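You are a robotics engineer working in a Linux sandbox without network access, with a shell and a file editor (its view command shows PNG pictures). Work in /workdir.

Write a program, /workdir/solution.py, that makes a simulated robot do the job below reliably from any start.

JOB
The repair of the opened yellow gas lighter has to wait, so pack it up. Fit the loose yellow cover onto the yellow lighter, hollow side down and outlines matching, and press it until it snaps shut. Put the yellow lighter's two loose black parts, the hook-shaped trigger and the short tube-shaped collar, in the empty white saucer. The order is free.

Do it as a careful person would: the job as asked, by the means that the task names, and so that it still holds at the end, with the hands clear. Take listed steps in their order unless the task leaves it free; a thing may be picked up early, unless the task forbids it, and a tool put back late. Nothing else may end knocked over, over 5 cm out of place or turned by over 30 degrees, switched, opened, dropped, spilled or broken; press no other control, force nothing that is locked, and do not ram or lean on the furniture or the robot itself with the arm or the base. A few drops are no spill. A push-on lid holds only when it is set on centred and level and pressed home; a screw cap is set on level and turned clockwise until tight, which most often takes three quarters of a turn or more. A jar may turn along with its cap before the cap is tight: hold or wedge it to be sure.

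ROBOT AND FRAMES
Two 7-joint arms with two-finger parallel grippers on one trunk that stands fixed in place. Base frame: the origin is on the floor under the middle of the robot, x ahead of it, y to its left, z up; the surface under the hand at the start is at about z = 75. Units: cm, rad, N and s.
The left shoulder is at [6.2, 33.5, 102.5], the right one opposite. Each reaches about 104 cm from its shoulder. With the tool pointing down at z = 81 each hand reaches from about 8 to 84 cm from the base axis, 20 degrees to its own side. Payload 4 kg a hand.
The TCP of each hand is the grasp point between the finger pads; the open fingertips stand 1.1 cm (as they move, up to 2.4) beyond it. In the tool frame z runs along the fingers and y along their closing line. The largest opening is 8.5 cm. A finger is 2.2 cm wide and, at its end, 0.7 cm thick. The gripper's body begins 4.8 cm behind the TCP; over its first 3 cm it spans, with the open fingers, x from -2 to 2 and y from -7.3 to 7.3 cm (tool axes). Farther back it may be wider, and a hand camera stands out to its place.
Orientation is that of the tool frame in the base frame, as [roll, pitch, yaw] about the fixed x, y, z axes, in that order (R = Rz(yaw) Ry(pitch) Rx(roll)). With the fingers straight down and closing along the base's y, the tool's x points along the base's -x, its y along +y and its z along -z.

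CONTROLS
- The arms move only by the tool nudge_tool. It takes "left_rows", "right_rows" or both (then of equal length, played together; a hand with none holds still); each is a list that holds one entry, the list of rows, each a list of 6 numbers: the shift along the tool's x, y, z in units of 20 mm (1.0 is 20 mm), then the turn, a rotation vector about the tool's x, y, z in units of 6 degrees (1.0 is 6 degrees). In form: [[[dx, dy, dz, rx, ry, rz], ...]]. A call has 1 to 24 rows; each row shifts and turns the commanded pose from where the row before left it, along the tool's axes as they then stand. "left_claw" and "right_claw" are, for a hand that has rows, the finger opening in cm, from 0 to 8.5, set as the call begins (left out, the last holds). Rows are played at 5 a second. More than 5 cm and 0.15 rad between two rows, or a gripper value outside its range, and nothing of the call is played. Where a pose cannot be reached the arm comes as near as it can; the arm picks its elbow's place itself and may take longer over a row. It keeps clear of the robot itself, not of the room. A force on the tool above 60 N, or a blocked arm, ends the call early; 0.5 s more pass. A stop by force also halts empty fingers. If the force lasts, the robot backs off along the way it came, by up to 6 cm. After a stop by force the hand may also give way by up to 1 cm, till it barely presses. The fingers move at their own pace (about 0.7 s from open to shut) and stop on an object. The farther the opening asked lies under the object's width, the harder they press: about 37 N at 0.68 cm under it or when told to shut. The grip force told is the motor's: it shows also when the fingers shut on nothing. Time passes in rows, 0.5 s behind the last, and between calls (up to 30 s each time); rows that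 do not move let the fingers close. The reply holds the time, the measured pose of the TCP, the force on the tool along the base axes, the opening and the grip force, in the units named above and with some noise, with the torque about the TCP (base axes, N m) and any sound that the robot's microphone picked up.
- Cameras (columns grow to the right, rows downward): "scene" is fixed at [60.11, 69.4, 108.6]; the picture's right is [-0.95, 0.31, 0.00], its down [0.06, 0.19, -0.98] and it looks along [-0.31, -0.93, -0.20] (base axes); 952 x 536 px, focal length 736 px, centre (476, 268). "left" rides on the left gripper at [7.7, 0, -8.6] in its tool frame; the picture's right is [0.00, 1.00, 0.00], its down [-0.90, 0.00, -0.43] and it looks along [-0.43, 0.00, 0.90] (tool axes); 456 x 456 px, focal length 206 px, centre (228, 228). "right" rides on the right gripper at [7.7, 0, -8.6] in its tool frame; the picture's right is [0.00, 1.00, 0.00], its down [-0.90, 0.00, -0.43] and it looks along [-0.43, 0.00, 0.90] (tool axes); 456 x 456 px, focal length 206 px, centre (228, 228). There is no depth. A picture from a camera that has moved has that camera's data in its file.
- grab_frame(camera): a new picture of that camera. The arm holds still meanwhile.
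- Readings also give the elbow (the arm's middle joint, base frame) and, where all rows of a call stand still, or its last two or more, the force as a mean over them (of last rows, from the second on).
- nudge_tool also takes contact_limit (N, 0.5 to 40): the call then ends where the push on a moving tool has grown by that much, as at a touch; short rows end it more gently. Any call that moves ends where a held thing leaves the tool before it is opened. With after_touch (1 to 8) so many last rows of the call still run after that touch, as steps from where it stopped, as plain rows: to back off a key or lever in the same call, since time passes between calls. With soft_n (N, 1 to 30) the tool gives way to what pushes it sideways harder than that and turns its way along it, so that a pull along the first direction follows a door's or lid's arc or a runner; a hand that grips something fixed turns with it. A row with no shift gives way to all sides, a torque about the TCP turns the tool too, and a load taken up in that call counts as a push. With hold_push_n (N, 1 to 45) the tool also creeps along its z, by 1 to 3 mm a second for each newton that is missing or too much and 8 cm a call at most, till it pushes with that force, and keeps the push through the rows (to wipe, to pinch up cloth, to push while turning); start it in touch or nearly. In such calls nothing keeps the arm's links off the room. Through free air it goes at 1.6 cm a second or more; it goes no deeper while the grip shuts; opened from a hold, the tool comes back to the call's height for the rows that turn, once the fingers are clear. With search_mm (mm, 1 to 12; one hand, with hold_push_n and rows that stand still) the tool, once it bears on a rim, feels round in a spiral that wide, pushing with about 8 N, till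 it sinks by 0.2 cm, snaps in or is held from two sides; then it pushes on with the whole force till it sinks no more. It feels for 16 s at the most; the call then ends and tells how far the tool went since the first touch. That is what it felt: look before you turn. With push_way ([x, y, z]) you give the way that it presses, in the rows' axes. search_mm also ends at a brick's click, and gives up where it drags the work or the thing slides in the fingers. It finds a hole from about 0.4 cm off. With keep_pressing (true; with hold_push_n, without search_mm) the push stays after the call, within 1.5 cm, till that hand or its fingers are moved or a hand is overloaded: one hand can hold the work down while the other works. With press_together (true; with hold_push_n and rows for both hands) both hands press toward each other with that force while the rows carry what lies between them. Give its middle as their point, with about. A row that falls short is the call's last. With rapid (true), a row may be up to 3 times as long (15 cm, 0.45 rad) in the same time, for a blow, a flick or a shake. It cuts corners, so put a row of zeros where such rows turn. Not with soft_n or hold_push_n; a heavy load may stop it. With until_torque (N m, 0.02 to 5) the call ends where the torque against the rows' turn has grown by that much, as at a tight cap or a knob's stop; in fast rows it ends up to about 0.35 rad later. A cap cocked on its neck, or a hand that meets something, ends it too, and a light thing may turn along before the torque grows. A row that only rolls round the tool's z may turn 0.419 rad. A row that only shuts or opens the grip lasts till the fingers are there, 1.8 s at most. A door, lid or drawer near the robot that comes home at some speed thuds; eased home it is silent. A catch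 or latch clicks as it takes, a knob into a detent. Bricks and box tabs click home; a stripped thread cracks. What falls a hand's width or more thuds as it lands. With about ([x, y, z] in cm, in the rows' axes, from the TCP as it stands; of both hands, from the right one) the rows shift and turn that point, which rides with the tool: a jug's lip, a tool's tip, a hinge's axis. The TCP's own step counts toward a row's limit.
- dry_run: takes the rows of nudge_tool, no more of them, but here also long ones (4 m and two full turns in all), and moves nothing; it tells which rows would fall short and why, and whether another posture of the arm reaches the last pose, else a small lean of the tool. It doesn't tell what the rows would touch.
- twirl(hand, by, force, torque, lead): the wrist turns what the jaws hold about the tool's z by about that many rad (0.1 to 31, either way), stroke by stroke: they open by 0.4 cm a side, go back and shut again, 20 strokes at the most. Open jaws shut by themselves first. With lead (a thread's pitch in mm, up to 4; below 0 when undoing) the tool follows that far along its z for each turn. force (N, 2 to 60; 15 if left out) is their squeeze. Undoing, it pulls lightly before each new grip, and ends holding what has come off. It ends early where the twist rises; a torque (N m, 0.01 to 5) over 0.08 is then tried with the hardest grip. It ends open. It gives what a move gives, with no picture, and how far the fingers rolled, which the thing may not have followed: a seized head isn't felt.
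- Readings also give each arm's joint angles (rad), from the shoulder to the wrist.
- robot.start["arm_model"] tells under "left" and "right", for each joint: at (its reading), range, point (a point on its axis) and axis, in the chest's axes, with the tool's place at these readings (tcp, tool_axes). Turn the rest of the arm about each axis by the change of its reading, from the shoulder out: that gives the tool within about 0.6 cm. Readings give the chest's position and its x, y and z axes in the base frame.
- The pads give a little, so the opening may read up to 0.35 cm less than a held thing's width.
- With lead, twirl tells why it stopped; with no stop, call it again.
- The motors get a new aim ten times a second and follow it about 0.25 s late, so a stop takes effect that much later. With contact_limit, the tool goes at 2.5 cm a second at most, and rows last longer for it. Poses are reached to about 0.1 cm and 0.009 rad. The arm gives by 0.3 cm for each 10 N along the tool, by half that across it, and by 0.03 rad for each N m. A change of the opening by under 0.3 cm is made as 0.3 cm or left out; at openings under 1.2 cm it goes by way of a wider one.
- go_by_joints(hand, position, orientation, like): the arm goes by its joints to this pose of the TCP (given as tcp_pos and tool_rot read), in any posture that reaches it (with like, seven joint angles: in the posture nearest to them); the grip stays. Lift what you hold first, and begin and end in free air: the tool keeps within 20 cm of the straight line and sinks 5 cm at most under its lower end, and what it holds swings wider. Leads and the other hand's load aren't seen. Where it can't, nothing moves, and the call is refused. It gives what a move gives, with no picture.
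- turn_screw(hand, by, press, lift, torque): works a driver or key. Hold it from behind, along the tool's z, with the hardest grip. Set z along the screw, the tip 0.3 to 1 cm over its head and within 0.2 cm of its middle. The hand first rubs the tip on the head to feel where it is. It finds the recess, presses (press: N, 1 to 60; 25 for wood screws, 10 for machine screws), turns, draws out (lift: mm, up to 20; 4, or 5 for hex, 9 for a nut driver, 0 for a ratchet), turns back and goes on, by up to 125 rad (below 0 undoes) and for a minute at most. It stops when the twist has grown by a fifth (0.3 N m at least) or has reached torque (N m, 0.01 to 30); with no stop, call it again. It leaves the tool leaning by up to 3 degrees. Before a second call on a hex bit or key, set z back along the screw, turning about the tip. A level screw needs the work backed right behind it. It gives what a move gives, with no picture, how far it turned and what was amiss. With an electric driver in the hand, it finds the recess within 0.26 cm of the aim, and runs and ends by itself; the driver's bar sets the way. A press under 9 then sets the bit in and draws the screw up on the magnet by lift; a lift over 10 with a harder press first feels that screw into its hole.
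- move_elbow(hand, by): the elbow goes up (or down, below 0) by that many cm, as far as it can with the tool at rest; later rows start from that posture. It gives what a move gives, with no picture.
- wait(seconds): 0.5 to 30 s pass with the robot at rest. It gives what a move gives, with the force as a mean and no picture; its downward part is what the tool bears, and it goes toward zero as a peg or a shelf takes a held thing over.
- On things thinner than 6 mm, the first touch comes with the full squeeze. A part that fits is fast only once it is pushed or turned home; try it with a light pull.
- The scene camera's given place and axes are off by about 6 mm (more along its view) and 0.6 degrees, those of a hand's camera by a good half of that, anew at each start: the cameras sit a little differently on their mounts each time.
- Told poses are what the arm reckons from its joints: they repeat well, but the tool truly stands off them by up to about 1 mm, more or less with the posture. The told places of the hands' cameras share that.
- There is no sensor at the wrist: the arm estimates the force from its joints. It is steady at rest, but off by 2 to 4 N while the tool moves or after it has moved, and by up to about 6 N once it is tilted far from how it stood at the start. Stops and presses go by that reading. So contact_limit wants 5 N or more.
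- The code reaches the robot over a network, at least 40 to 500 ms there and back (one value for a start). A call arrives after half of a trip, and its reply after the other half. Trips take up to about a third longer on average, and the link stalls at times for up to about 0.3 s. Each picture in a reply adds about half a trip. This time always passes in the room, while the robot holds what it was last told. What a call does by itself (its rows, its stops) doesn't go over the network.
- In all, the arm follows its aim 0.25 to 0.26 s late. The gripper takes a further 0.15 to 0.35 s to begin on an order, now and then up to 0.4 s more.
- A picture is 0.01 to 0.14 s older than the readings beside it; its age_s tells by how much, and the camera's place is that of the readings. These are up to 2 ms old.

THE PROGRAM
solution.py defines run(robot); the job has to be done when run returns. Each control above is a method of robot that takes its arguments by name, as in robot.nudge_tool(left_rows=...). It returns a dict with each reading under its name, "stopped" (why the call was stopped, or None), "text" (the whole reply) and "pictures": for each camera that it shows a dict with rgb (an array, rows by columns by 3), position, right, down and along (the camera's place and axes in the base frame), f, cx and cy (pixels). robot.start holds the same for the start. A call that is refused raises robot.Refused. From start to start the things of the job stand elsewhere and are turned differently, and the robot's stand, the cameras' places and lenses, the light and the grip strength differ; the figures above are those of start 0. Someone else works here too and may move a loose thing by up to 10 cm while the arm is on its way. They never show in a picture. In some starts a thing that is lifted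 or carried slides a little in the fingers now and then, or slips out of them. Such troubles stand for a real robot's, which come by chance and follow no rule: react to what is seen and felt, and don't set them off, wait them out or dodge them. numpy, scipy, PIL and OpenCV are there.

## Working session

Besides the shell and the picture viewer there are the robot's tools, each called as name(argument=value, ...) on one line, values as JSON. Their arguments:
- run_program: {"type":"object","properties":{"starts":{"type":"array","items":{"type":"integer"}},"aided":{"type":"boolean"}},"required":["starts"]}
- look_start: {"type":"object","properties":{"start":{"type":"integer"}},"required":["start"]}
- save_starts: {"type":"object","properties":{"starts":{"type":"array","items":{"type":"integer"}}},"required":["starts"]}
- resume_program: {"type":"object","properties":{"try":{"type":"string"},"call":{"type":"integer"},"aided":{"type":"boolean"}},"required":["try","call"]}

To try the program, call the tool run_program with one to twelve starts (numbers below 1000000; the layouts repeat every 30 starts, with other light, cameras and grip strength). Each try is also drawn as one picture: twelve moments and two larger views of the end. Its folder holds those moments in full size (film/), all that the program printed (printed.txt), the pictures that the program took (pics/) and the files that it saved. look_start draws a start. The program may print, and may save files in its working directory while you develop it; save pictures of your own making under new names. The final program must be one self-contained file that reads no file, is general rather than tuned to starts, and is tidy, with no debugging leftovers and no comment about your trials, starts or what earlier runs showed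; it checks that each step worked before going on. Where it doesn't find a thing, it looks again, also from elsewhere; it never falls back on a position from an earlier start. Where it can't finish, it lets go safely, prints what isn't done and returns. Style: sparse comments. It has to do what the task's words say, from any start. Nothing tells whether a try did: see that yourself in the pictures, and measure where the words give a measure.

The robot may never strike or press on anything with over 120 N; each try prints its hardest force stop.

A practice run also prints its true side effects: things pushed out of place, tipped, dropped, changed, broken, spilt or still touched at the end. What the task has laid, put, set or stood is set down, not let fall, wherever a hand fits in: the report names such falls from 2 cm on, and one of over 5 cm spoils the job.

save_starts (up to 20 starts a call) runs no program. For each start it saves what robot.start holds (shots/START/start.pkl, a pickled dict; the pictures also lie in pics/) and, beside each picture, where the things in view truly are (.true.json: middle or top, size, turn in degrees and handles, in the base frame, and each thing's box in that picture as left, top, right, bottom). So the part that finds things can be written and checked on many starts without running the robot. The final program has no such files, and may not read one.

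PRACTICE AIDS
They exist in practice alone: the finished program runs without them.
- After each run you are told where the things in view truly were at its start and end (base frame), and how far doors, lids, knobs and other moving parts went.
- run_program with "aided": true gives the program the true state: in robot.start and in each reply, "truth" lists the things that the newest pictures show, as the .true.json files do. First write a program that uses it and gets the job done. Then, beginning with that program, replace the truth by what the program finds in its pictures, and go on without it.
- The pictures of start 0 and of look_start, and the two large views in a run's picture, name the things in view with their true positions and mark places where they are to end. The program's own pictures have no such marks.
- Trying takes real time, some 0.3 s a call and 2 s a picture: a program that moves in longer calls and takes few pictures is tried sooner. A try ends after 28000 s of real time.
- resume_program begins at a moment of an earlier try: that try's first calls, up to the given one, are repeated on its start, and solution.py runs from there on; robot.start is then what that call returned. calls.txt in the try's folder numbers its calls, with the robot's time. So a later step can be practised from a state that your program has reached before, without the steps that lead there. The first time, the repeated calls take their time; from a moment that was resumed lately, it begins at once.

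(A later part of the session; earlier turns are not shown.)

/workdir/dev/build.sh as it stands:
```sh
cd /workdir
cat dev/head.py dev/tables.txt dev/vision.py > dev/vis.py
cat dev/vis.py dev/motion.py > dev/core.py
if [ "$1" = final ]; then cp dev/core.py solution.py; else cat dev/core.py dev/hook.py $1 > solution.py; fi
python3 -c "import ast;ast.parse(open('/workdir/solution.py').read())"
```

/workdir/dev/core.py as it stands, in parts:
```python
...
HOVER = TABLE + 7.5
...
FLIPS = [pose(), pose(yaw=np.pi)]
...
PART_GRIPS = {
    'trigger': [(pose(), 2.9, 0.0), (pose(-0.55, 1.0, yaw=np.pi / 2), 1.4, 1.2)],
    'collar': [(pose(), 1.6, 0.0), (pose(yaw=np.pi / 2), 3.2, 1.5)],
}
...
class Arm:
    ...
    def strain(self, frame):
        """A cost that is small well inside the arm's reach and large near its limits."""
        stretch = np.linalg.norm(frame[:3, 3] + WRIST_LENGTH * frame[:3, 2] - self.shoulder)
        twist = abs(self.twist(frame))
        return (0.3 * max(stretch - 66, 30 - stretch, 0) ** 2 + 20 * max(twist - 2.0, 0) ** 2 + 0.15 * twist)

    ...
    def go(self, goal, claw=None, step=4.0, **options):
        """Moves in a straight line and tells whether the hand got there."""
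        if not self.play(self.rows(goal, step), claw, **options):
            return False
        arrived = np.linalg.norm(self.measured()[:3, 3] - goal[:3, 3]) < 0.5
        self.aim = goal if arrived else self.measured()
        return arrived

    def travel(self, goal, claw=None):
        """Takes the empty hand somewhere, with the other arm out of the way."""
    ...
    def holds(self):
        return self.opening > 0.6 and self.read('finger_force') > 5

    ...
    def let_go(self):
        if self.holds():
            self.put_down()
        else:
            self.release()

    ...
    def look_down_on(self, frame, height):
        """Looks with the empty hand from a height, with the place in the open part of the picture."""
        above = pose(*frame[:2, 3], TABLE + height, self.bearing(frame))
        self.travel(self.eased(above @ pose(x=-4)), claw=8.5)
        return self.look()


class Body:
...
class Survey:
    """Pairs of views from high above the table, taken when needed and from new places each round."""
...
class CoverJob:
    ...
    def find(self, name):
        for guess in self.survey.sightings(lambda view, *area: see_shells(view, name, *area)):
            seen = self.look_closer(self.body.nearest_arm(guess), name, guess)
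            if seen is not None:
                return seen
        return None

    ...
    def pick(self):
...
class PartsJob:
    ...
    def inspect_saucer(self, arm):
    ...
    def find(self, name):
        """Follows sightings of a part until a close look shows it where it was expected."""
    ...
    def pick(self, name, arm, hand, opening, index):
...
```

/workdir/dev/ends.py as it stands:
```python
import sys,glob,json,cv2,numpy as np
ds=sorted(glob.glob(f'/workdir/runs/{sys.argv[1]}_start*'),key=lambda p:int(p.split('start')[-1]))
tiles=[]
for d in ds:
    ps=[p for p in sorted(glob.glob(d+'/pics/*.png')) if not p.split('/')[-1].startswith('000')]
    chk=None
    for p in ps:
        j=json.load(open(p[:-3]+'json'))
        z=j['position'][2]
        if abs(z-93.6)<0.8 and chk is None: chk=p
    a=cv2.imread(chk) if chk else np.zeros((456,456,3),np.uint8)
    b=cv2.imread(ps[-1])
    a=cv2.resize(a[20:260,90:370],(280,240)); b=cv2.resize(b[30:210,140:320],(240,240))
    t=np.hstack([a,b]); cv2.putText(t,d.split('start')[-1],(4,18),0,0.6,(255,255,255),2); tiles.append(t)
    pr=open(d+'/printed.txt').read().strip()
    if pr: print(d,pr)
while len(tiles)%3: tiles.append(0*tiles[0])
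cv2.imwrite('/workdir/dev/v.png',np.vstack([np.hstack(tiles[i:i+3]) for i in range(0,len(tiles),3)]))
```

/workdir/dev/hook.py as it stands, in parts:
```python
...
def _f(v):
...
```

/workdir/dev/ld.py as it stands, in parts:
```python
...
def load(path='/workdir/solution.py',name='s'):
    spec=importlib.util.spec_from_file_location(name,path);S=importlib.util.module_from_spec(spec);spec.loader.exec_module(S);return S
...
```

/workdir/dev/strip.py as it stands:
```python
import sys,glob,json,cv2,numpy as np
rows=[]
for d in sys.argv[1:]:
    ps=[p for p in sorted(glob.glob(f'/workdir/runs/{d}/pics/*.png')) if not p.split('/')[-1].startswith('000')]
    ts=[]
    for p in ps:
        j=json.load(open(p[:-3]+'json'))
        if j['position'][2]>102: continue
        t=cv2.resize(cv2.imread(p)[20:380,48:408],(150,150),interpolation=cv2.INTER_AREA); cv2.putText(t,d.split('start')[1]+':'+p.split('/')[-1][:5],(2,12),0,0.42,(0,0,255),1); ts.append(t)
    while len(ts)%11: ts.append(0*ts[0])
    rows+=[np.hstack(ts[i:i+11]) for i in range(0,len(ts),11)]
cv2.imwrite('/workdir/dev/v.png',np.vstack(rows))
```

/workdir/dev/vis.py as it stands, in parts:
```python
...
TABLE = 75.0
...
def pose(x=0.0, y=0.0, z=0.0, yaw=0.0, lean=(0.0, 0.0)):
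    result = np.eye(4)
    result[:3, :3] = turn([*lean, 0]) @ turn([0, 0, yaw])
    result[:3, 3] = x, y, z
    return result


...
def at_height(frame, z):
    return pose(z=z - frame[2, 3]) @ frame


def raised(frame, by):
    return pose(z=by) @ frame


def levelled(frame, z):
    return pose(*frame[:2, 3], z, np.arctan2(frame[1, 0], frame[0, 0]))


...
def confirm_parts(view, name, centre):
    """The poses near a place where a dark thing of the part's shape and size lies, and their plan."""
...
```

```bash
cd /workdir && python3 dev/ends.py 061 && cp dev/v.png dev/v_a.png && python3 dev/strip.py 061_start454 061_start458 && cp dev/v.png dev/v_b.png; cat runs/061_start45*/printed.txt | head
```

```text
(no output)
```

View /workdir/dev/v_a.png

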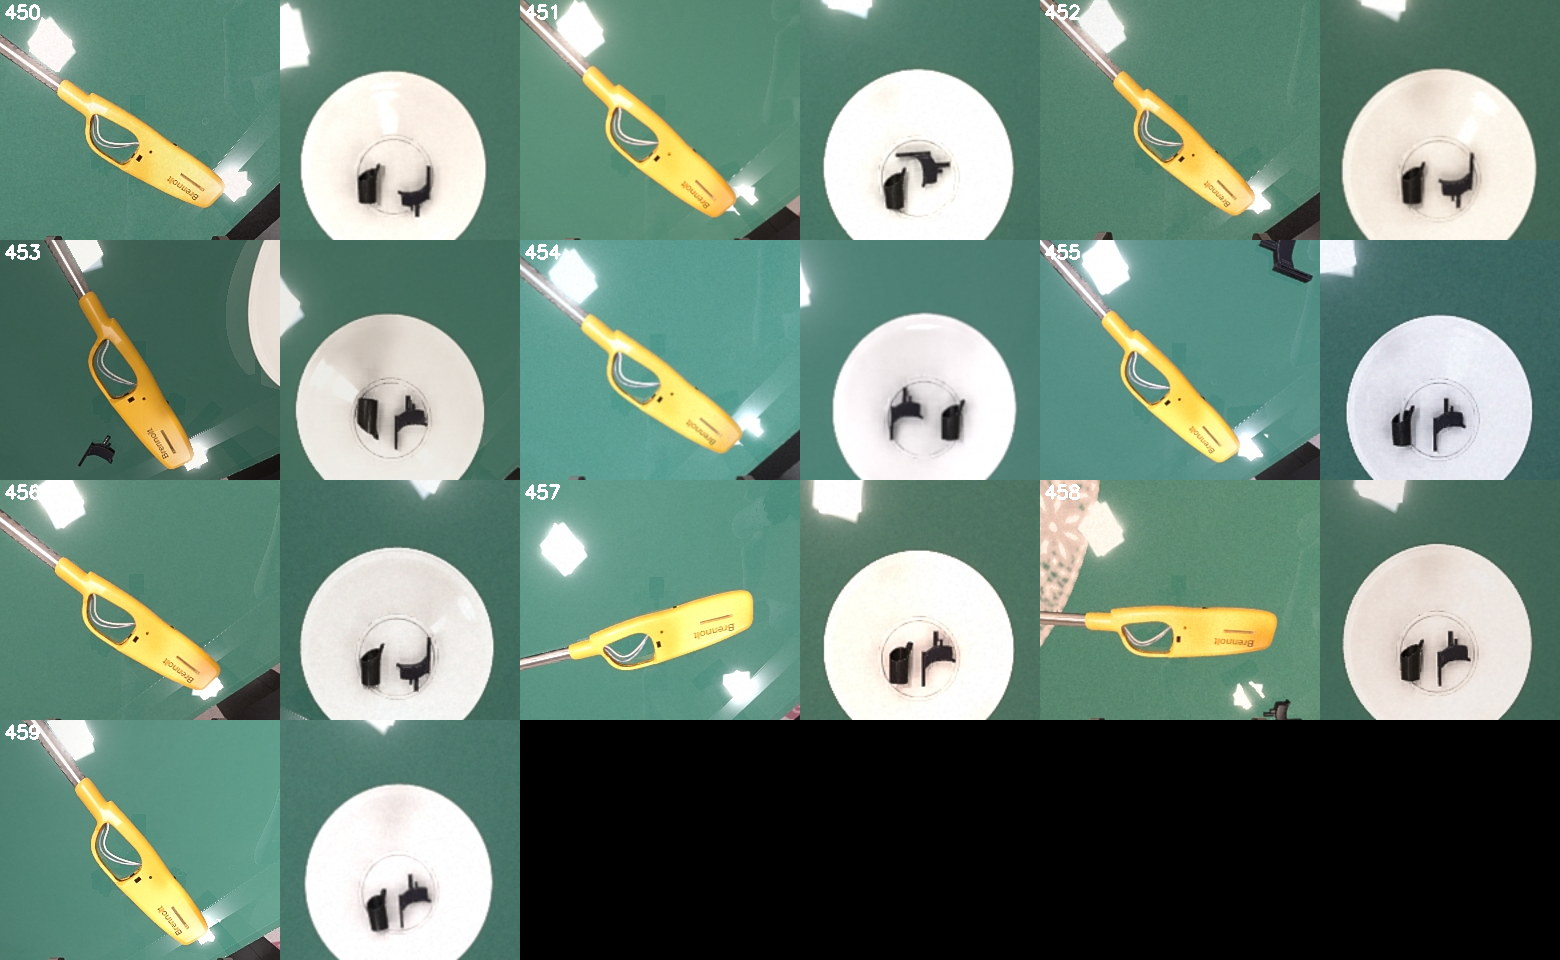

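View /workdir/dev/v_b.png

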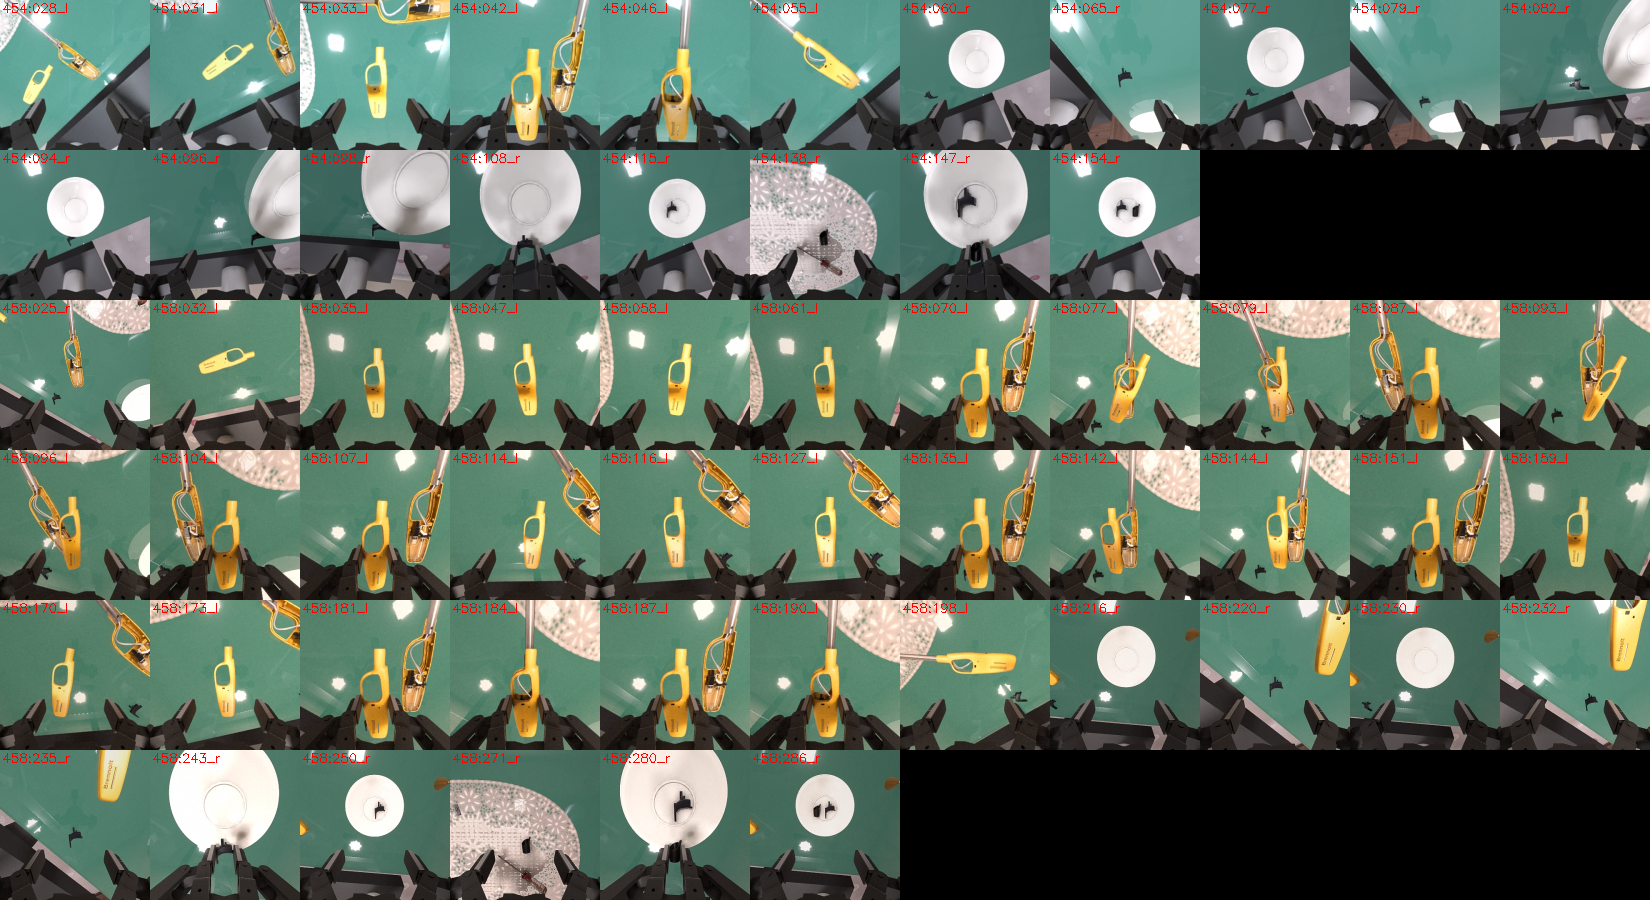

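```bash
cd /workdir && sed -n 48,100p runs/061_start454/calls.txt | tr '\n' ';'; python3 - <<'E'
import cv2, numpy as np, json
d='/workdir/runs/061_start454/pics/'
ns=['065','079','082','094','096','098']
ims=[]
for n in ns:
    im=cv2.imread(d+n+'_right.png'); j=json.load(open(d+n+'_right.json'))
    print(n, j['position'], j['along'])
    cv2.putText(im,n,(5,20),0,0.7,(0,0,255),2); ims.append(im)
cv2.imwrite('/workdir/dev/v.png',np.vstack([np.hstack(ims[:3]),np.hstack(ims[3:])]))
E
```

```text
48 94.2 s nudge_tool;49 94.2 s grab_frame;50 96.8 s nudge_tool;51 96.9 s grab_frame;52 99.1 s nudge_tool;53 99.8 s nudge_tool;54 103.9 s nudge_tool;55 104.8 s nudge_tool;56 106.9 s nudge_tool;57 108.9 s nudge_tool;58 109.8 s nudge_tool;59 113.2 s nudge_tool;60 113.2 s grab_frame;61 116.7 s nudge_tool;62 116.8 s grab_frame;63 120.7 s nudge_tool;64 120.7 s grab_frame;65 122.9 s nudge_tool;66 123.7 s nudge_tool;67 127.7 s nudge_tool;68 128.5 s nudge_tool;69 131.0 s nudge_tool;70 132.0 s nudge_tool;71 134.0 s nudge_tool;72 134.7 s nudge_tool;73 136.8 s nudge_tool;74 136.9 s grab_frame;75 139.1 s nudge_tool;76 139.1 s grab_frame;77 141.1 s nudge_tool;78 141.1 s grab_frame;79 143.3 s nudge_tool;80 144.1 s nudge_tool;81 148.2 s nudge_tool;82 149.7 s nudge_tool;83 151.7 s nudge_tool;84 153.0 s nudge_tool;85 155.3 s nudge_tool;86 155.3 s grab_frame;87 156.8 s nudge_tool;88 160.5 s nudge_tool;89 162.4 s nudge_tool;90 163.3 s nudge_tool;91 165.0 s nudge_tool;92 165.0 s grab_frame;93 166.3 s nudge_tool;94 167.7 s nudge_tool;95 169.9 s nudge_tool;96 170.0 s grab_frame;97 171.2 s nudge_tool;98 171.2 s grab_frame;99 172.0 s nudge_tool;100 173.8 s nudge_tool;065 [31.45, -17.68, 88.35] [-0.2141, -0.6456, -0.7329]
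079 [31.58, -17.14, 88.21] [-0.2102, -0.6518, -0.7287]
082 [37.44, -35.71, 88.47] [-0.6629, 0.1456, -0.7344]
094 [34.6, -47.5, 99.54] [-0.388, 0.1936, -0.9011]
096 [37.41, -36.21, 88.51] [-0.6591, 0.1378, -0.7394]
098 [33.84, -41.72, 88.41] [-0.6808, 0.0999, -0.7256]
```

View /workdir/dev/v.png

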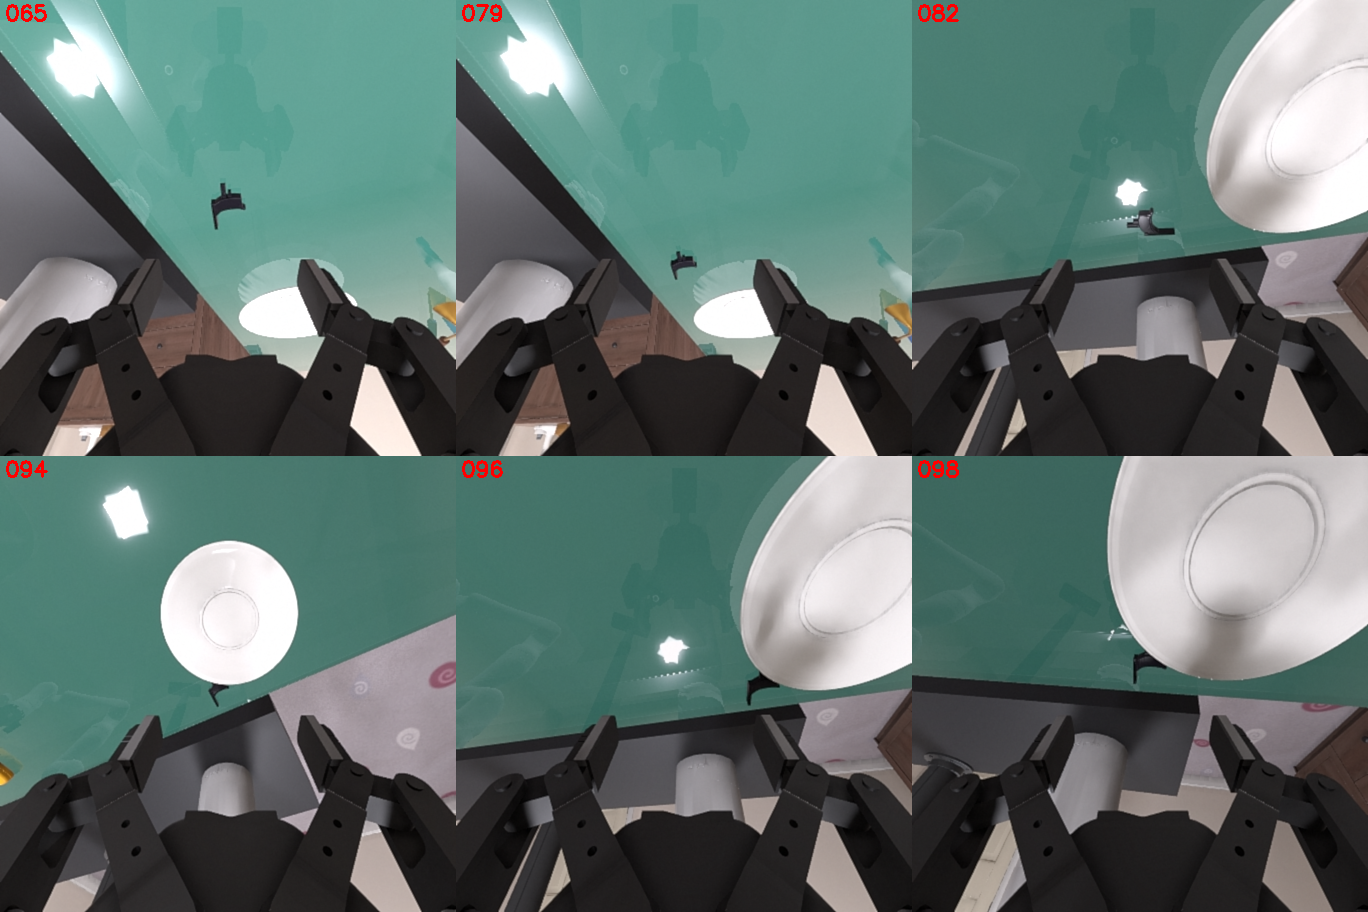

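```bash
cd /workdir && cat > dev/peek_r.py <<'E'
def run(robot):
    s = robot.start
    print({k: s.get(k) for k in ('right_tcp_pos', 'right_tool_rot', 'right_opening', 'right_finger_force', 'right_contact_force', 'stopped', 'heard')})
    r = robot.grab_frame(camera='right')
    print([(t['name'], t['centre'], t['yaw'], t['tilt']) for t in r.get('truth', []) if t['name'] in ('lighter trigger', 'parts saucer')])
E
cp dev/peek_r.py solution.py
```

```text
(no output)
```

resume_program(try="061_start454", call=55, aided=true)

```text
start 454: the program ran to its end; ended at 105 s after 1 calls; force stops 0; side effects: none; picture: runs/062_start454/film.png
truly, at the start (base frame, cm): gas lighter middle [38.1, 0.5, 75.7], turned 0.0 degrees; lighter trigger middle [28.1, -27.2, 75.4], turned 154.0 degrees; parts saucer middle [31.4, -46.0, 76.0], turned 32.0 degrees; lighter collar middle [69.0, -11.6, 75.9], turned -174.0 degrees; can cap middle [75.0, -53.0, 91.1], turned 110.0 degrees; butane can middle [75.0, -53.0, 82.8], turned 110.0 degrees; ignition wire middle [35.5, 0.8, 76.1]; yellow lighter gas lever middle [31.6, 0.1, 76.1], slid to -0.0 (shut 0.0, open 0.4); candle snuffer middle [53.6, -61.7, 76.6], turned -78.0 degrees; yellow lighter flame lever middle [30.7, -1.2, 75.9], turned to 0.0 degrees (shut -14.0, open 14.0); sponge middle [63.0, -66.0, 76.6]; lighter cover middle [37.5, 13.7, 75.5], turned -90.0 degrees; nozzle insulator middle [58.7, -5.5, 75.4], turned -62.0 degrees; spray bottle middle [71.0, -78.5, 88.5], turned -70.0 degrees; small screwdriver middle [62.5, -10.7, 75.8], turned 51.0 degrees; lace mat middle [65.0, 0.0, 75.0], its own corners [[52.6, 17.3, 75.0], [52.6, -17.4, 75.0], [77.4, -17.4, 75.0], [77.4, 17.3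, 75.0]], 100% lying open
truly, at the end (base frame, cm): gas lighter middle [38.1, 0.3, 75.7], turned 0.0 degrees; lighter trigger middle [25.9, -34.2, 75.4], turned 159.0 degrees; parts saucer middle [31.4, -46.0, 76.0], turned 32.0 degrees; lighter collar middle [69.0, -11.6, 75.9], turned -174.0 degrees; lighter cover middle [32.5, 0.4, 76.4], turned 0.0 degrees; yellow lighter gas lever middle [31.6, 0.0, 76.1], slid to -0.0 (shut 0.0, open 0.4); ignition wire middle [35.5, 0.7, 76.1]; small screwdriver middle [62.5, -10.7, 75.8], turned 51.0 degrees; pliers middle [54.8, 46.2, 75.8], turned -22.0 degrees; tweezers middle [55.5, 37.6, 75.4], turned -8.0 degrees; nozzle insulator middle [58.7, -5.5, 75.4], turned -62.0 degrees; tweezer arm middle [55.0, 38.1, 75.4], turned to -0.0 degrees (shut 0.0, open 4.0); candle snuffer middle [53.6, -61.7, 76.6], turned -78.0 degrees
truly, parts that move: yellow lighter gas lever slides from 0 (shut) to 4 (open) mm: -0 at the start, -0 to -0 on the way, -0 at the end; yellow lighter flame lever turns from -14 (shut) to 14 (open) degrees: 0 at the start, 0 to 0 on the way, 0 at the end; tweezer arm turns from 0 (shut) to 4 (open) degrees: -0 at the start, -0 to -0 on the way, -0 at the end
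{'right_tcp_pos': [28.59, -26.84, 77.66], 'right_tool_rot': [3.138, 0.291, 1.251], 'right_opening': 4.6, 'right_finger_force': 0.0, 'right_contact_force': [-0.2, -0.7, 0.2], 'stopped': None, 'heard': None}
[('lighter trigger', [25.9, -34.2, 75.4], 159.0, 0), ('parts saucer', [31.4, -46.0, 76.0], 32.0, 0)]
```

resume_program(try="061_start454", call=69, aided=true)

```text
start 454: the program ran to its end; ended at 131 s after 1 calls; force stops 0; side effects: lighter trigger is still touched; picture: runs/063_start454/film.png
truly, at the start (base frame, cm): gas lighter middle [38.1, 0.5, 75.7], turned 0.0 degrees; lighter trigger middle [28.1, -27.2, 75.4], turned 154.0 degrees; parts saucer middle [31.4, -46.0, 76.0], turned 32.0 degrees; lighter collar middle [69.0, -11.6, 75.9], turned -174.0 degrees; can cap middle [75.0, -53.0, 91.1], turned 110.0 degrees; butane can middle [75.0, -53.0, 82.8], turned 110.0 degrees; ignition wire middle [35.5, 0.8, 76.1]; yellow lighter gas lever middle [31.6, 0.1, 76.1], slid to -0.0 (shut 0.0, open 0.4); candle snuffer middle [53.6, -61.7, 76.6], turned -78.0 degrees; yellow lighter flame lever middle [30.7, -1.2, 75.9], turned to 0.0 degrees (shut -14.0, open 14.0); sponge middle [63.0, -66.0, 76.6]; lighter cover middle [37.5, 13.7, 75.5], turned -90.0 degrees; nozzle insulator middle [58.7, -5.5, 75.4], turned -62.0 degrees; spray bottle middle [71.0, -78.5, 88.5], turned -70.0 degrees; small screwdriver middle [62.5, -10.7, 75.8], turned 51.0 degrees; lace mat middle [65.0, 0.0, 75.0], its own corners [[52.6, 17.3, 75.0], [52.6, -17.4, 75.0], [77.4, -17.4, 75.0], [77.4, 17.3, 75.0]], 100% lying open
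truly, at the end (base frame, cm): gas lighter middle [38.1, 0.3, 75.7], turned 0.0 degrees; lighter trigger middle [25.8, -34.3, 75.4], turned 163.0 degrees; parts saucer middle [31.4, -46.0, 76.0], turned 32.0 degrees; lighter collar middle [69.0, -11.6, 75.9], turned -174.0 degrees; lighter cover middle [32.5, 0.4, 76.4], turned 0.0 degrees; pliers middle [54.8, 46.2, 75.8], turned -22.0 degrees; tweezers middle [55.5, 37.6, 75.4], turned -8.0 degrees; tweezer arm middle [55.0, 38.1, 75.4], turned to -0.0 degrees (shut 0.0, open 4.0); small screwdriver middle [62.5, -10.7, 75.8], turned 51.0 degrees; candle snuffer middle [53.6, -61.7, 76.6], turned -78.0 degrees; magnifying glass middle [57.0, 66.0, 75.9], turned -65.0 degrees; nozzle insulator middle [58.7, -5.5, 75.4], turned -62.0 degrees
truly, parts that move: yellow lighter gas lever slides from 0 (shut) to 4 (open) mm: -0 at the start, -0 to -0 on the way, -0 at the end; yellow lighter flame lever turns from -14 (shut) to 14 (open) degrees: 0 at the start, 0 to 0 on the way, 0 at the end; tweezer arm turns from 0 (shut) to 4 (open) degrees: -0 at the start, -0 to -0 on the way, -0 at the end
{'right_tcp_pos': [27.54, -34.0, 77.81], 'right_tool_rot': [-3.138, 0.302, -0.206], 'right_opening': 1.25, 'right_finger_force': 38.9, 'right_contact_force': [-1.4, -1.2, 2.7], 'stopped': None, 'heard': None}
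[('lighter trigger', [25.8, -34.3, 75.4], 163.0, 0), ('parts saucer', [31.4, -46.0, 76.0], 32.0, 0)]
```

resume_program(try="061_start454", call=82, aided=true)

```text
start 454: the program ran to its end; ended at 150 s after 1 calls; force stops 0; side effects: parts saucer was pushed out of place; parts saucer is still touched; picture: runs/064_start454/film.png
truly, at the start (base frame, cm): gas lighter middle [38.1, 0.5, 75.7], turned 0.0 degrees; lighter trigger middle [28.1, -27.2, 75.4], turned 154.0 degrees; parts saucer middle [31.4, -46.0, 76.0], turned 32.0 degrees; lighter collar middle [69.0, -11.6, 75.9], turned -174.0 degrees; can cap middle [75.0, -53.0, 91.1], turned 110.0 degrees; butane can middle [75.0, -53.0, 82.8], turned 110.0 degrees; ignition wire middle [35.5, 0.8, 76.1]; yellow lighter gas lever middle [31.6, 0.1, 76.1], slid to -0.0 (shut 0.0, open 0.4); candle snuffer middle [53.6, -61.7, 76.6], turned -78.0 degrees; yellow lighter flame lever middle [30.7, -1.2, 75.9], turned to 0.0 degrees (shut -14.0, open 14.0); sponge middle [63.0, -66.0, 76.6]; lighter cover middle [37.5, 13.7, 75.5], turned -90.0 degrees; nozzle insulator middle [58.7, -5.5, 75.4], turned -62.0 degrees; spray bottle middle [71.0, -78.5, 88.5], turned -70.0 degrees; small screwdriver middle [62.5, -10.7, 75.8], turned 51.0 degrees; lace mat middle [65.0, 0.0, 75.0], its own corners [[52.6, 17.3, 75.0], [52.6, -17.4, 75.0], [77.4, -17.4, 75.0], [77.4, 17.3, 75.0]], 100% lying open
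truly, at the end (base frame, cm): gas lighter middle [38.1, 0.3, 75.7], turned 0.0 degrees; lighter trigger middle [23.7, -40.5, 75.4], turned 76.0 degrees; parts saucer middle [30.9, -46.0, 77.1], turned 32.0 degrees; lighter collar middle [69.0, -11.6, 75.9], turned -174.0 degrees; pliers middle [54.8, 46.2, 75.8], turned -22.0 degrees; tweezers middle [55.5, 37.6, 75.4], turned -8.0 degrees; tweezer arm middle [55.0, 38.1, 75.4], turned to -0.0 degrees (shut 0.0, open 4.0); candle snuffer middle [53.6, -61.7, 76.6], turned -78.0 degrees; magnifying glass middle [57.0, 66.0, 75.9], turned -65.0 degrees; lighter cover middle [32.5, 0.4, 76.4], turned 0.0 degrees
truly, parts that move: yellow lighter gas lever slides from 0 (shut) to 4 (open) mm: -0 at the start, -0 to -0 on the way, -0 at the end; yellow lighter flame lever turns from -14 (shut) to 14 (open) degrees: 0 at the start, 0 to 0 on the way, 0 at the end; tweezer arm turns from 0 (shut) to 4 (open) degrees: -0 at the start, -0 to -0 on the way, -0 at the end
{'right_tcp_pos': [24.01, -41.0, 78.03], 'right_tool_rot': [-3.021, 0.297, 0.019], 'right_opening': 4.63, 'right_finger_force': 0.1, 'right_contact_force': [-0.5, -1.8, 1.2], 'stopped': None, 'heard': None}
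[('lighter trigger', [23.7, -40.5, 75.4], 76.0, 1), ('parts saucer', [30.9, -46.0, 77.1], 32.0, 21)]
```

```bash
cd /workdir && cat > dev/peek_l.py <<'E'
def show(r, tag):
    print(tag, {k[6:]: r.get(k) for k in ('right_tcp_pos', 'right_opening', 'right_finger_force', 'right_contact_force')}, r['stopped'], r.get('heard'),
          [(t['name'][-7:], t['centre'], t['yaw'], t['tilt']) for t in r.get('truth', []) if t['name'] in ('lighter trigger',)])
def run(robot):
    import numpy as np
    show(robot.grab_frame(camera='right') | {k: v for k, v in robot.start.items() if k.startswith('right_')} | {'stopped': None}, 'start')
    for i in range(5):
        r = robot.nudge_tool(right_rows=[[[-0.35 * np.sin(0.3) * -1, 0, -0.35 * np.cos(0.3), 0, 0, 0]]])
        g = robot.grab_frame(camera='right')
        show(r | {'truth': g['truth']}, i)
E
cp dev/peek_l.py solution.py
```

```text
(no output)
```

resume_program(try="061_start454", call=69, aided=true)

```text
start 454: the program ran to its end; ended at 136 s after 11 calls; force stops 0; side effects: none; picture: runs/065_start454/film.png
truly, at the start (base frame, cm): gas lighter middle [38.1, 0.5, 75.7], turned 0.0 degrees; lighter trigger middle [28.1, -27.2, 75.4], turned 154.0 degrees; parts saucer middle [31.4, -46.0, 76.0], turned 32.0 degrees; lighter collar middle [69.0, -11.6, 75.9], turned -174.0 degrees; can cap middle [75.0, -53.0, 91.1], turned 110.0 degrees; butane can middle [75.0, -53.0, 82.8], turned 110.0 degrees; ignition wire middle [35.5, 0.8, 76.1]; yellow lighter gas lever middle [31.6, 0.1, 76.1], slid to -0.0 (shut 0.0, open 0.4); candle snuffer middle [53.6, -61.7, 76.6], turned -78.0 degrees; yellow lighter flame lever middle [30.7, -1.2, 75.9], turned to 0.0 degrees (shut -14.0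, open 14.0); sponge middle [63.0, -66.0, 76.6]; lighter cover middle [37.5, 13.7, 75.5], turned -90.0 degrees; nozzle insulator middle [58.7, -5.5, 75.4], turned -62.0 degrees; spray bottle middle [71.0, -78.5, 88.5], turned -70.0 degrees; small screwdriver middle [62.5, -10.7, 75.8], turned 51.0 degrees; lace mat middle [65.0, 0.0, 75.0], its own corners [[52.6, 17.3, 75.0], [52.6, -17.4, 75.0], [77.4, -17.4, 75.0], [77.4, 17.3, 75.0]], 100% lying open
truly, at the end (base frame, cm): gas lighter middle [38.1, 0.3, 75.7], turned 0.0 degrees; lighter trigger middle [25.5, -36.2, 75.4], turned -116.0 degrees; parts saucer middle [31.4, -46.0, 76.0], turned 32.0 degrees; lighter collar middle [69.0, -11.6, 75.9], turned -174.0 degrees; pliers middle [54.8, 46.2, 75.8], turned -22.0 degrees; lighter cover middle [32.5, 0.4, 76.4], turned 0.0 degrees; tweezers middle [55.5, 37.6, 75.4], turned -8.0 degrees; tweezer arm middle [55.0, 38.1, 75.4], turned to -0.0 degrees (shut 0.0, open 4.0); small screwdriver middle [62.5, -10.7, 75.8], turned 51.0 degrees; candle snuffer middle [53.6, -61.7, 76.6], turned -78.0 degrees; magnifying glass middle [57.0, 66.0, 75.9], turned -65.0 degrees; nozzle insulator middle [58.7, -5.5, 75.4], turned -62.0 degrees
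truly, parts that move: yellow lighter gas lever slides from 0 (shut) to 4 (open) mm: -0 at the start, -0 to -0 on the way, -0 at the end; yellow lighter flame lever turns from -14 (shut) to 14 (open) degrees: 0 at the start, 0 to 0 on the way, 0 at the end; tweezer arm turns from 0 (shut) to 4 (open) degrees: -0 at the start, -0 to -0 on the way, -0 at the end
start {'tcp_pos': [27.54, -34.0, 77.81], 'opening': 1.25, 'finger_force': 38.9, 'contact_force': [-1.4, -1.2, 2.7]} None None [('trigger', [25.8, -34.3, 75.4], 163.0, 0)]
0 {'tcp_pos': [27.87, -34.13, 78.34], 'opening': 0.0, 'finger_force': 31.4, 'contact_force': [-2.1, -0.9, 0.0]} stopped in row 1 (right hand): the held thing left the tool; the commanded pose is now the measured one None [('trigger', [25.5, -36.2, 75.4], -116.0, 0)]
1 {'tcp_pos': [28.2, -34.21, 78.93], 'opening': 0.0, 'finger_force': 30.9, 'contact_force': [-2.2, -0.7, -0.2]} None None [('trigger', [25.5, -36.2, 75.4], -116.0, 0)]
2 {'tcp_pos': [28.68, -34.32, 79.48], 'opening': 0.0, 'finger_force': 31.1, 'contact_force': [-2.2, -0.8, -0.1]} None None [('trigger', [25.5, -36.2, 75.4], -116.0, 0)]
3 {'tcp_pos': [29.0, -34.39, 80.14], 'opening': 0.0, 'finger_force': 31.2, 'contact_force': [-0.7, -0.4, -0.2]} None None [('trigger', [25.5, -36.2, 75.4], -116.0, 0)]
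4 {'tcp_pos': [29.39, -34.48, 80.66], 'opening': 0.0, 'finger_force': 31.1, 'contact_force': [-0.8, 0.4, 0.3]} None None [('trigger', [25.5, -36.2, 75.4], -116.0, 0)]
```

```bash
cd /workdir && cp dev/final_v5.py solution.py; for f in dev/x*.py; do echo "== $f: $(grep -c . $f) lines: $(grep -m2 -E 'Job|#' $f | tr '\n' ' ' | cut -c1-160)"; done; python3 - <<'E'
import pickle
s=pickle.load(open('/workdir/shots/0/start.pkl','rb'))
m=s['arm_model']['right']
print(type(m), m.keys() if isinstance(m,dict) else len(m))
for j in (m['joints'] if isinstance(m,dict) and 'joints' in m else m): print(j)
E
```

```text
== dev/x1.py: 18 lines: 
== dev/x11.py: 24 lines: _lower = CoverJob.lower_cover CoverJob.lower_cover = _drop 
== dev/x2.py: 17 lines: _lc = CoverJob.lower_cover CoverJob.lower_cover = _drop 
== dev/x3.py: 12 lines: 
== dev/x4.py: 12 lines: 
== dev/x5.py: 17 lines:     job = CoverJob(body, Survey(body)) 
== dev/x6.py: 17 lines:     job = CoverJob(body, Survey(body)) 
== dev/x7.py: 17 lines:     job = CoverJob(body, Survey(body)) 
== dev/x8.py: 17 lines:     job = CoverJob(body, Survey(body)) 
== dev/x9.py: 20 lines:     job = CoverJob(body, Survey(body)) 
<class 'dict'> dict_keys(['at', 'range', 'point', 'axis', 'slides', 'tcp', 'tool_axes'])
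at
range
point
axis
slides
tcp
tool_axes
```

```bash
cd /workdir && python3 - <<'E'
import pickle
s=pickle.load(open('/workdir/shots/0/start.pkl','rb'))
print(s['arm_model']['right']['range'])
E
cat > dev/x12.py <<'E'


def run(robot):
    body = Body(robot); survey = Survey(body); job = PartsJob(body, survey)
    job.inspect_saucer(None)
    name = 'trigger'
    arm, hand, opening, index = job.find(name)
    part = levelled(hand, TABLE)
    home = part.copy()
    out = []
    for index, roll, pitch in [(1, 0, 0), (1, 0, 0.15), (1, 0, -0.15), (1, 0, 0.3), (1, 0, -0.3), (1, 0.12, 0), (1, -0.12, 0), (0, 0, 0.3), (0, 0, -0.3), (0, 0.12, 0.3), (0, -0.12, -0.3), (1, 0, 0.3), (1, 0, -0.3)]:
        for _ in range(2):
            frames, plan = confirm_parts(arm.look_down_on(part, 12), name, part[:2, 3])
            part = frames[0]
        spot, width, _ = PART_GRIPS[name][index]
        grip = levelled(part @ spot, TABLE + 0.5)
        opts = [(arm.strain(grip @ flip @ pose(lean=(s * roll, s * pitch)) @ pose(x=-0.9 * s * pitch, z=1.9)), s) for flip, s in zip(FLIPS, (1, -1))]
        s = min(opts)[1]
        hand = grip @ FLIPS[s < 0] @ pose(lean=(s * roll, s * pitch)) @ pose(x=-0.9 * s * pitch, z=1.9)
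        arm.travel(at_height(hand, HOVER), claw=8.5)
        ok = job.pick(name, arm, hand, width + 1.7, index)
        o = arm.opening
        if ok:
            arm.go(raised(pose(*(home[:2, 3] - part[:2, 3] + (3, 0))) @ arm.aim, 1), step=3)
            arm.go(pose(-3, 0) @ arm.aim, step=3)
            ok = ok and arm.holds()
            arm.let_go()
            part = home
        print(index, roll, pitch, 'face', round(np.linalg.det(frames[0][:3, :3])), 'strain %.1f' % min(opts)[0], ok, o, _f(frames[0]))
E
sh dev/build.sh dev/x12.py
```

```text
[[-3.05433, 3.05433], [-2.19911, 2.19911], [-3.05433, 3.05433], [0.03491, 2.53073], [-3.05433, 3.05433], [-2.04204, 2.04204], [-3.05433, 3.05433]]
```

run_program(starts=[1,9], aided=true)

```text
start 1: the program ran to its end; ended at 375 s after 216 calls; force stops 0; side effects: none; picture: runs/066_start1/film.png
truly, at the start (base frame, cm): gas lighter middle [43.1, 0.5, 75.7], turned 0.0 degrees; lighter trigger middle [36.4, -16.8, 75.4], turned 41.0 degrees; parts saucer middle [39.4, -34.7, 76.0], turned 80.0 degrees; lighter collar middle [74.0, -11.6, 75.9], turned -174.0 degrees; yellow lighter gas lever middle [36.6, 0.1, 76.1], slid to -0.0 (shut 0.0, open 0.4); yellow lighter igniter button middle [37.7, 1.1, 75.9], slid to -0.0 (shut 0.0, open 0.4); ignition wire middle [40.5, 0.8, 76.1]; yellow lighter flame lever middle [35.7, -1.2, 75.9], turned to 0.0 degrees (shut -14.0, open 14.0); gas hose middle [39.8, 0.5, 75.6]; lighter cover middle [42.5, 13.7, 75.5], turned -90.0 degrees; small screwdriver middle [67.5, -10.7, 75.8], turned 51.0 degrees; nozzle insulator middle [63.7, -5.5, 75.4], turned -62.0 degrees; can cap middle [80.0, -53.0, 91.1], turned 110.0 degrees; lace mat middle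 [70.0, 0.0, 75.0], its own corners [[57.6, 17.3, 75.0], [57.6, -17.4, 75.0], [82.4, -17.4, 75.0], [82.4, 17.3, 75.0]], 100% lying open
truly, at the end (base frame, cm): gas lighter middle [43.1, 0.5, 75.7], turned 0.0 degrees; lighter trigger middle [35.8, -16.6, 75.4], turned -85.0 degrees; parts saucer middle [39.4, -34.7, 76.0], turned 80.0 degrees; lighter collar middle [74.0, -11.6, 75.9], turned -174.0 degrees; yellow lighter flame lever middle [35.7, -1.2, 75.9], turned to 0.0 degrees (shut -14.0, open 14.0); yellow lighter gas lever middle [36.6, 0.1, 76.1], slid to -0.0 (shut 0.0, open 0.4); gas hose middle [39.8, 0.5, 75.6]; ignition wire middle [40.5, 0.8, 76.1]; yellow lighter igniter button middle [37.7, 1.1, 75.9], slid to -0.0 (shut 0.0, open 0.4); small screwdriver middle [67.5, -10.7, 75.8], turned 51.0 degrees; nozzle insulator middle [63.7, -5.5, 75.4], turned -62.0 degrees; lighter cover middle [42.5, 13.7, 75.5], turned -90.0 degrees; lace mat middle [70.0, 0.0, 75.0], its own corners [[57.6, 17.3, 75.0], [57.6, -17.4, 75.0], [82.4, -17.4, 75.0], [82.4, 17.3, 75.0]], 100% lying open; pliers middle [59.8, 46.2, 75.8], turned -22.0 degrees; tweezers middle [60.5, 37.6, 75.4], turned -8.0 degrees; tweezer arm middle [60.0, 38.1, 75.4], turned to -0.0 degrees (shut 0.0, open 4.0)
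truly, parts that move: yellow lighter gas lever slides from 0 (shut) to 4 (open) mm: -0 at the start, -0 to -0 on the way, -0 at the end; yellow lighter igniter button slides from 0 (shut) to 4 (open) mm: -0 at the start, -0 to -0 on the way, -0 at the end; yellow lighter flame lever turns from -14 (shut) to 14 (open) degrees: 0 at the start, 0 to 0 on the way, 0 at the end; tweezer arm turns from 0 (shut) to 4 (open) degrees: -0 at the start, -0 to -0 on the way, -0 at the end
1 0 0 face 1 strain 0.1 True 1.24 <36.03 -17.31 75.40 y138.0 l0.0,0.0>
1 0 0.15 face 1 strain 0.1 True 1.24 <36.13 -16.71 75.40 y144.0 l0.0,0.0>
1 0 -0.15 face 1 strain 0.1 True 1.24 <36.13 -16.41 75.40 y150.0 l0.0,0.0>
1 0 0.3 face 1 strain 2.3 False 1.2 <35.93 -16.71 75.40 y156.0 l0.0,0.0>
1 0 -0.3 face -1 strain 0.1 True 1.8 <35.73 -16.21 75.40 y174.0 l0.0,0.0>
1 0.12 0 face -1 strain 0.1 False 1.2 <35.63 -16.71 75.40 y168.0 l0.0,0.0>
1 -0.12 0 face -1 strain 0.1 False 1.2 <34.93 -16.51 75.40 y168.0 l0.0,0.0>
0 0 0.3 face -1 strain 1.7 True 2.76 <35.23 -16.61 75.40 y168.0 l0.0,0.0>
0 0 -0.3 face -1 strain 0.1 False 3.69 <36.03 -17.11 75.40 y168.0 l0.0,0.0>
0 0.12 0.3 face -1 strain 6.6 False 1.48 <34.03 -17.81 75.40 y-168.0 l0.0,0.0>
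0 -0.12 -0.3 face -1 strain 0.1 True 2.44 <34.13 -17.11 75.40 y-174.0 l0.0,0.0>
1 0 0.3 face -1 strain 0.2 True 1.24 <36.03 -16.81 75.40 y-174.0 l0.0,0.0>
1 0 -0.3 face -1 strain 0.2 True 1.76 <35.73 -17.01 75.40 y180.0 l0.0,0.0>

start 9: the program ran to its end; ended at 379 s after 223 calls; force stops 0; side effects: none; picture: runs/066_start9/film.png
truly, at the start (base frame, cm): gas lighter middle [48.1, 5.5, 75.7], turned 0.0 degrees; lighter trigger middle [53.3, -7.2, 75.4], turned 35.0 degrees; parts saucer middle [47.3, -23.6, 76.0], turned 62.0 degrees; lighter collar middle [79.0, -6.6, 75.9], turned -174.0 degrees; lighter cover middle [47.5, 18.7, 75.5], turned -90.0 degrees; ignition wire middle [45.5, 5.8, 76.1]; gas hose middle [44.8, 5.5, 75.6]; yellow lighter igniter button middle [42.7, 6.1, 75.9], slid to -0.0 (shut 0.0, open 0.4); yellow lighter gas lever middle [41.6, 5.1, 76.1], slid to -0.0 (shut 0.0, open 0.4); yellow lighter flame lever middle [40.7, 3.8, 75.9], turned to 0.0 degrees (shut -14.0, open 14.0); tape roll middle [72.2, 29.5, 76.3], turned -70.0 degrees; lace mat middle [75.0, 5.0, 75.0], its own corners [[62.6, 22.3, 75.0], [62.6, -12.4, 75.0], [87.4, -12.4, 75.0], [87.4, 22.3, 75.0]], 100% lying open; tweezers middle [65.5, 42.6, 75.4], turned -8.0 degrees; small screwdriver middle [72.5, -5.7, 75.8], turned 51.0 degrees; tweezer arm middle [65.0, 43.1, 75.4], turned to -0.0 degrees (shut 0.0, open 4.0); tape tile middle [78.5, 37.5, 75.1], turned -82.0 degrees
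truly, at the end (base frame, cm): gas lighter middle [48.1, 5.5, 75.7], turned 0.0 degrees; lighter trigger middle [54.0, -7.2, 75.4], turned -4.0 degrees; parts saucer middle [47.3, -23.6, 76.0], turned 62.0 degrees; lighter collar middle [79.0, -6.6, 75.9], turned -174.0 degrees; ignition wire middle [45.5, 5.8, 76.1]; gas hose middle [44.8, 5.5, 75.6]; yellow lighter flame lever middle [40.7, 3.8, 75.9], turned to 0.0 degrees (shut -14.0, open 14.0); yellow lighter gas lever middle [41.6, 5.1, 76.1], slid to -0.0 (shut 0.0, open 0.4); small screwdriver middle [72.5, -5.7, 75.8], turned 51.0 degrees; yellow lighter igniter button middle [42.7, 6.1, 75.9], slid to -0.0 (shut 0.0, open 0.4); lace mat middle [75.0, 5.0, 75.0], its own corners [[62.6, 22.3, 75.0], [62.6, -12.4, 75.0], [87.4, -12.4, 75.0], [87.4, 22.3, 75.0]], 100% lying open; lighter cover middle [47.5, 18.7, 75.5], turned -90.0 degrees; spare slide catch middle [86.0, 7.4, 75.3], turned 16.0 degrees; pliers middle [64.8, 51.2, 75.8], turned -22.0 degrees; tape roll middle [72.2, 29.5, 76.3], turned -70.0 degrees; tweezers middle [65.5, 42.6, 75.4], turned -8.0 degrees
truly, parts that move: yellow lighter igniter button slides from 0 (shut) to 4 (open) mm: -0 at the start, -0 to -0 on the way, -0 at the end; yellow lighter gas lever slides from 0 (shut) to 4 (open) mm: -0 at the start, -0 to -0 on the way, -0 at the end; yellow lighter flame lever turns from -14 (shut) to 14 (open) degrees: 0 at the start, 0 to 0 on the way, 0 at the end; tweezer arm turns from 0 (shut) to 4 (open) degrees: -0 at the start, -0 to -0 on the way, -0 at the end
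1 0 0 face 1 strain 0.0 True 1.79 <53.33 -6.96 75.40 y132.0 l0.0,0.0>
1 0 0.15 face 1 strain 0.0 True 1.4 <53.63 -6.86 75.40 y132.0 l0.0,0.0>
1 0 -0.15 face 1 strain 0.0 True 1.76 <53.53 -7.06 75.40 y132.0 l0.0,0.0>
1 0 0.3 face 1 strain 0.0 False 1.2 <53.53 -6.96 75.40 y132.0 l0.0,0.0>
1 0 -0.3 face 1 strain 0.0 True 1.23 <51.33 -3.96 75.40 y-66.0 l0.0,0.0>
1 0.12 0 face 1 strain 0.0 True 1.33 <53.53 -7.16 75.40 y-54.0 l0.0,0.0>
1 -0.12 0 face 1 strain 0.0 True 1.27 <53.43 -7.06 75.40 y-48.0 l0.0,0.0>
0 0 0.3 face 1 strain 0.2 True 2.76 <53.63 -7.26 75.40 y-42.0 l0.0,0.0>
0 0 -0.3 face 1 strain 0.2 True 2.76 <54.03 -7.16 75.40 y-42.0 l0.0,0.0>
0 0.12 0.3 face 1 strain 0.2 False 1.2 <53.73 -6.86 75.40 y-42.0 l0.0,0.0>
0 -0.12 -0.3 face 1 strain 0.2 True 2.79 <54.73 -5.26 75.40 y-36.0 l0.0,0.0>
1 0 0.3 face 1 strain 0.1 False 1.2 <53.93 -7.06 75.40 y-36.0 l0.0,0.0>
1 0 -0.3 face 1 strain 0.1 True 1.27 <54.83 -7.66 75.40 y90.0 l0.0,0.0>
```

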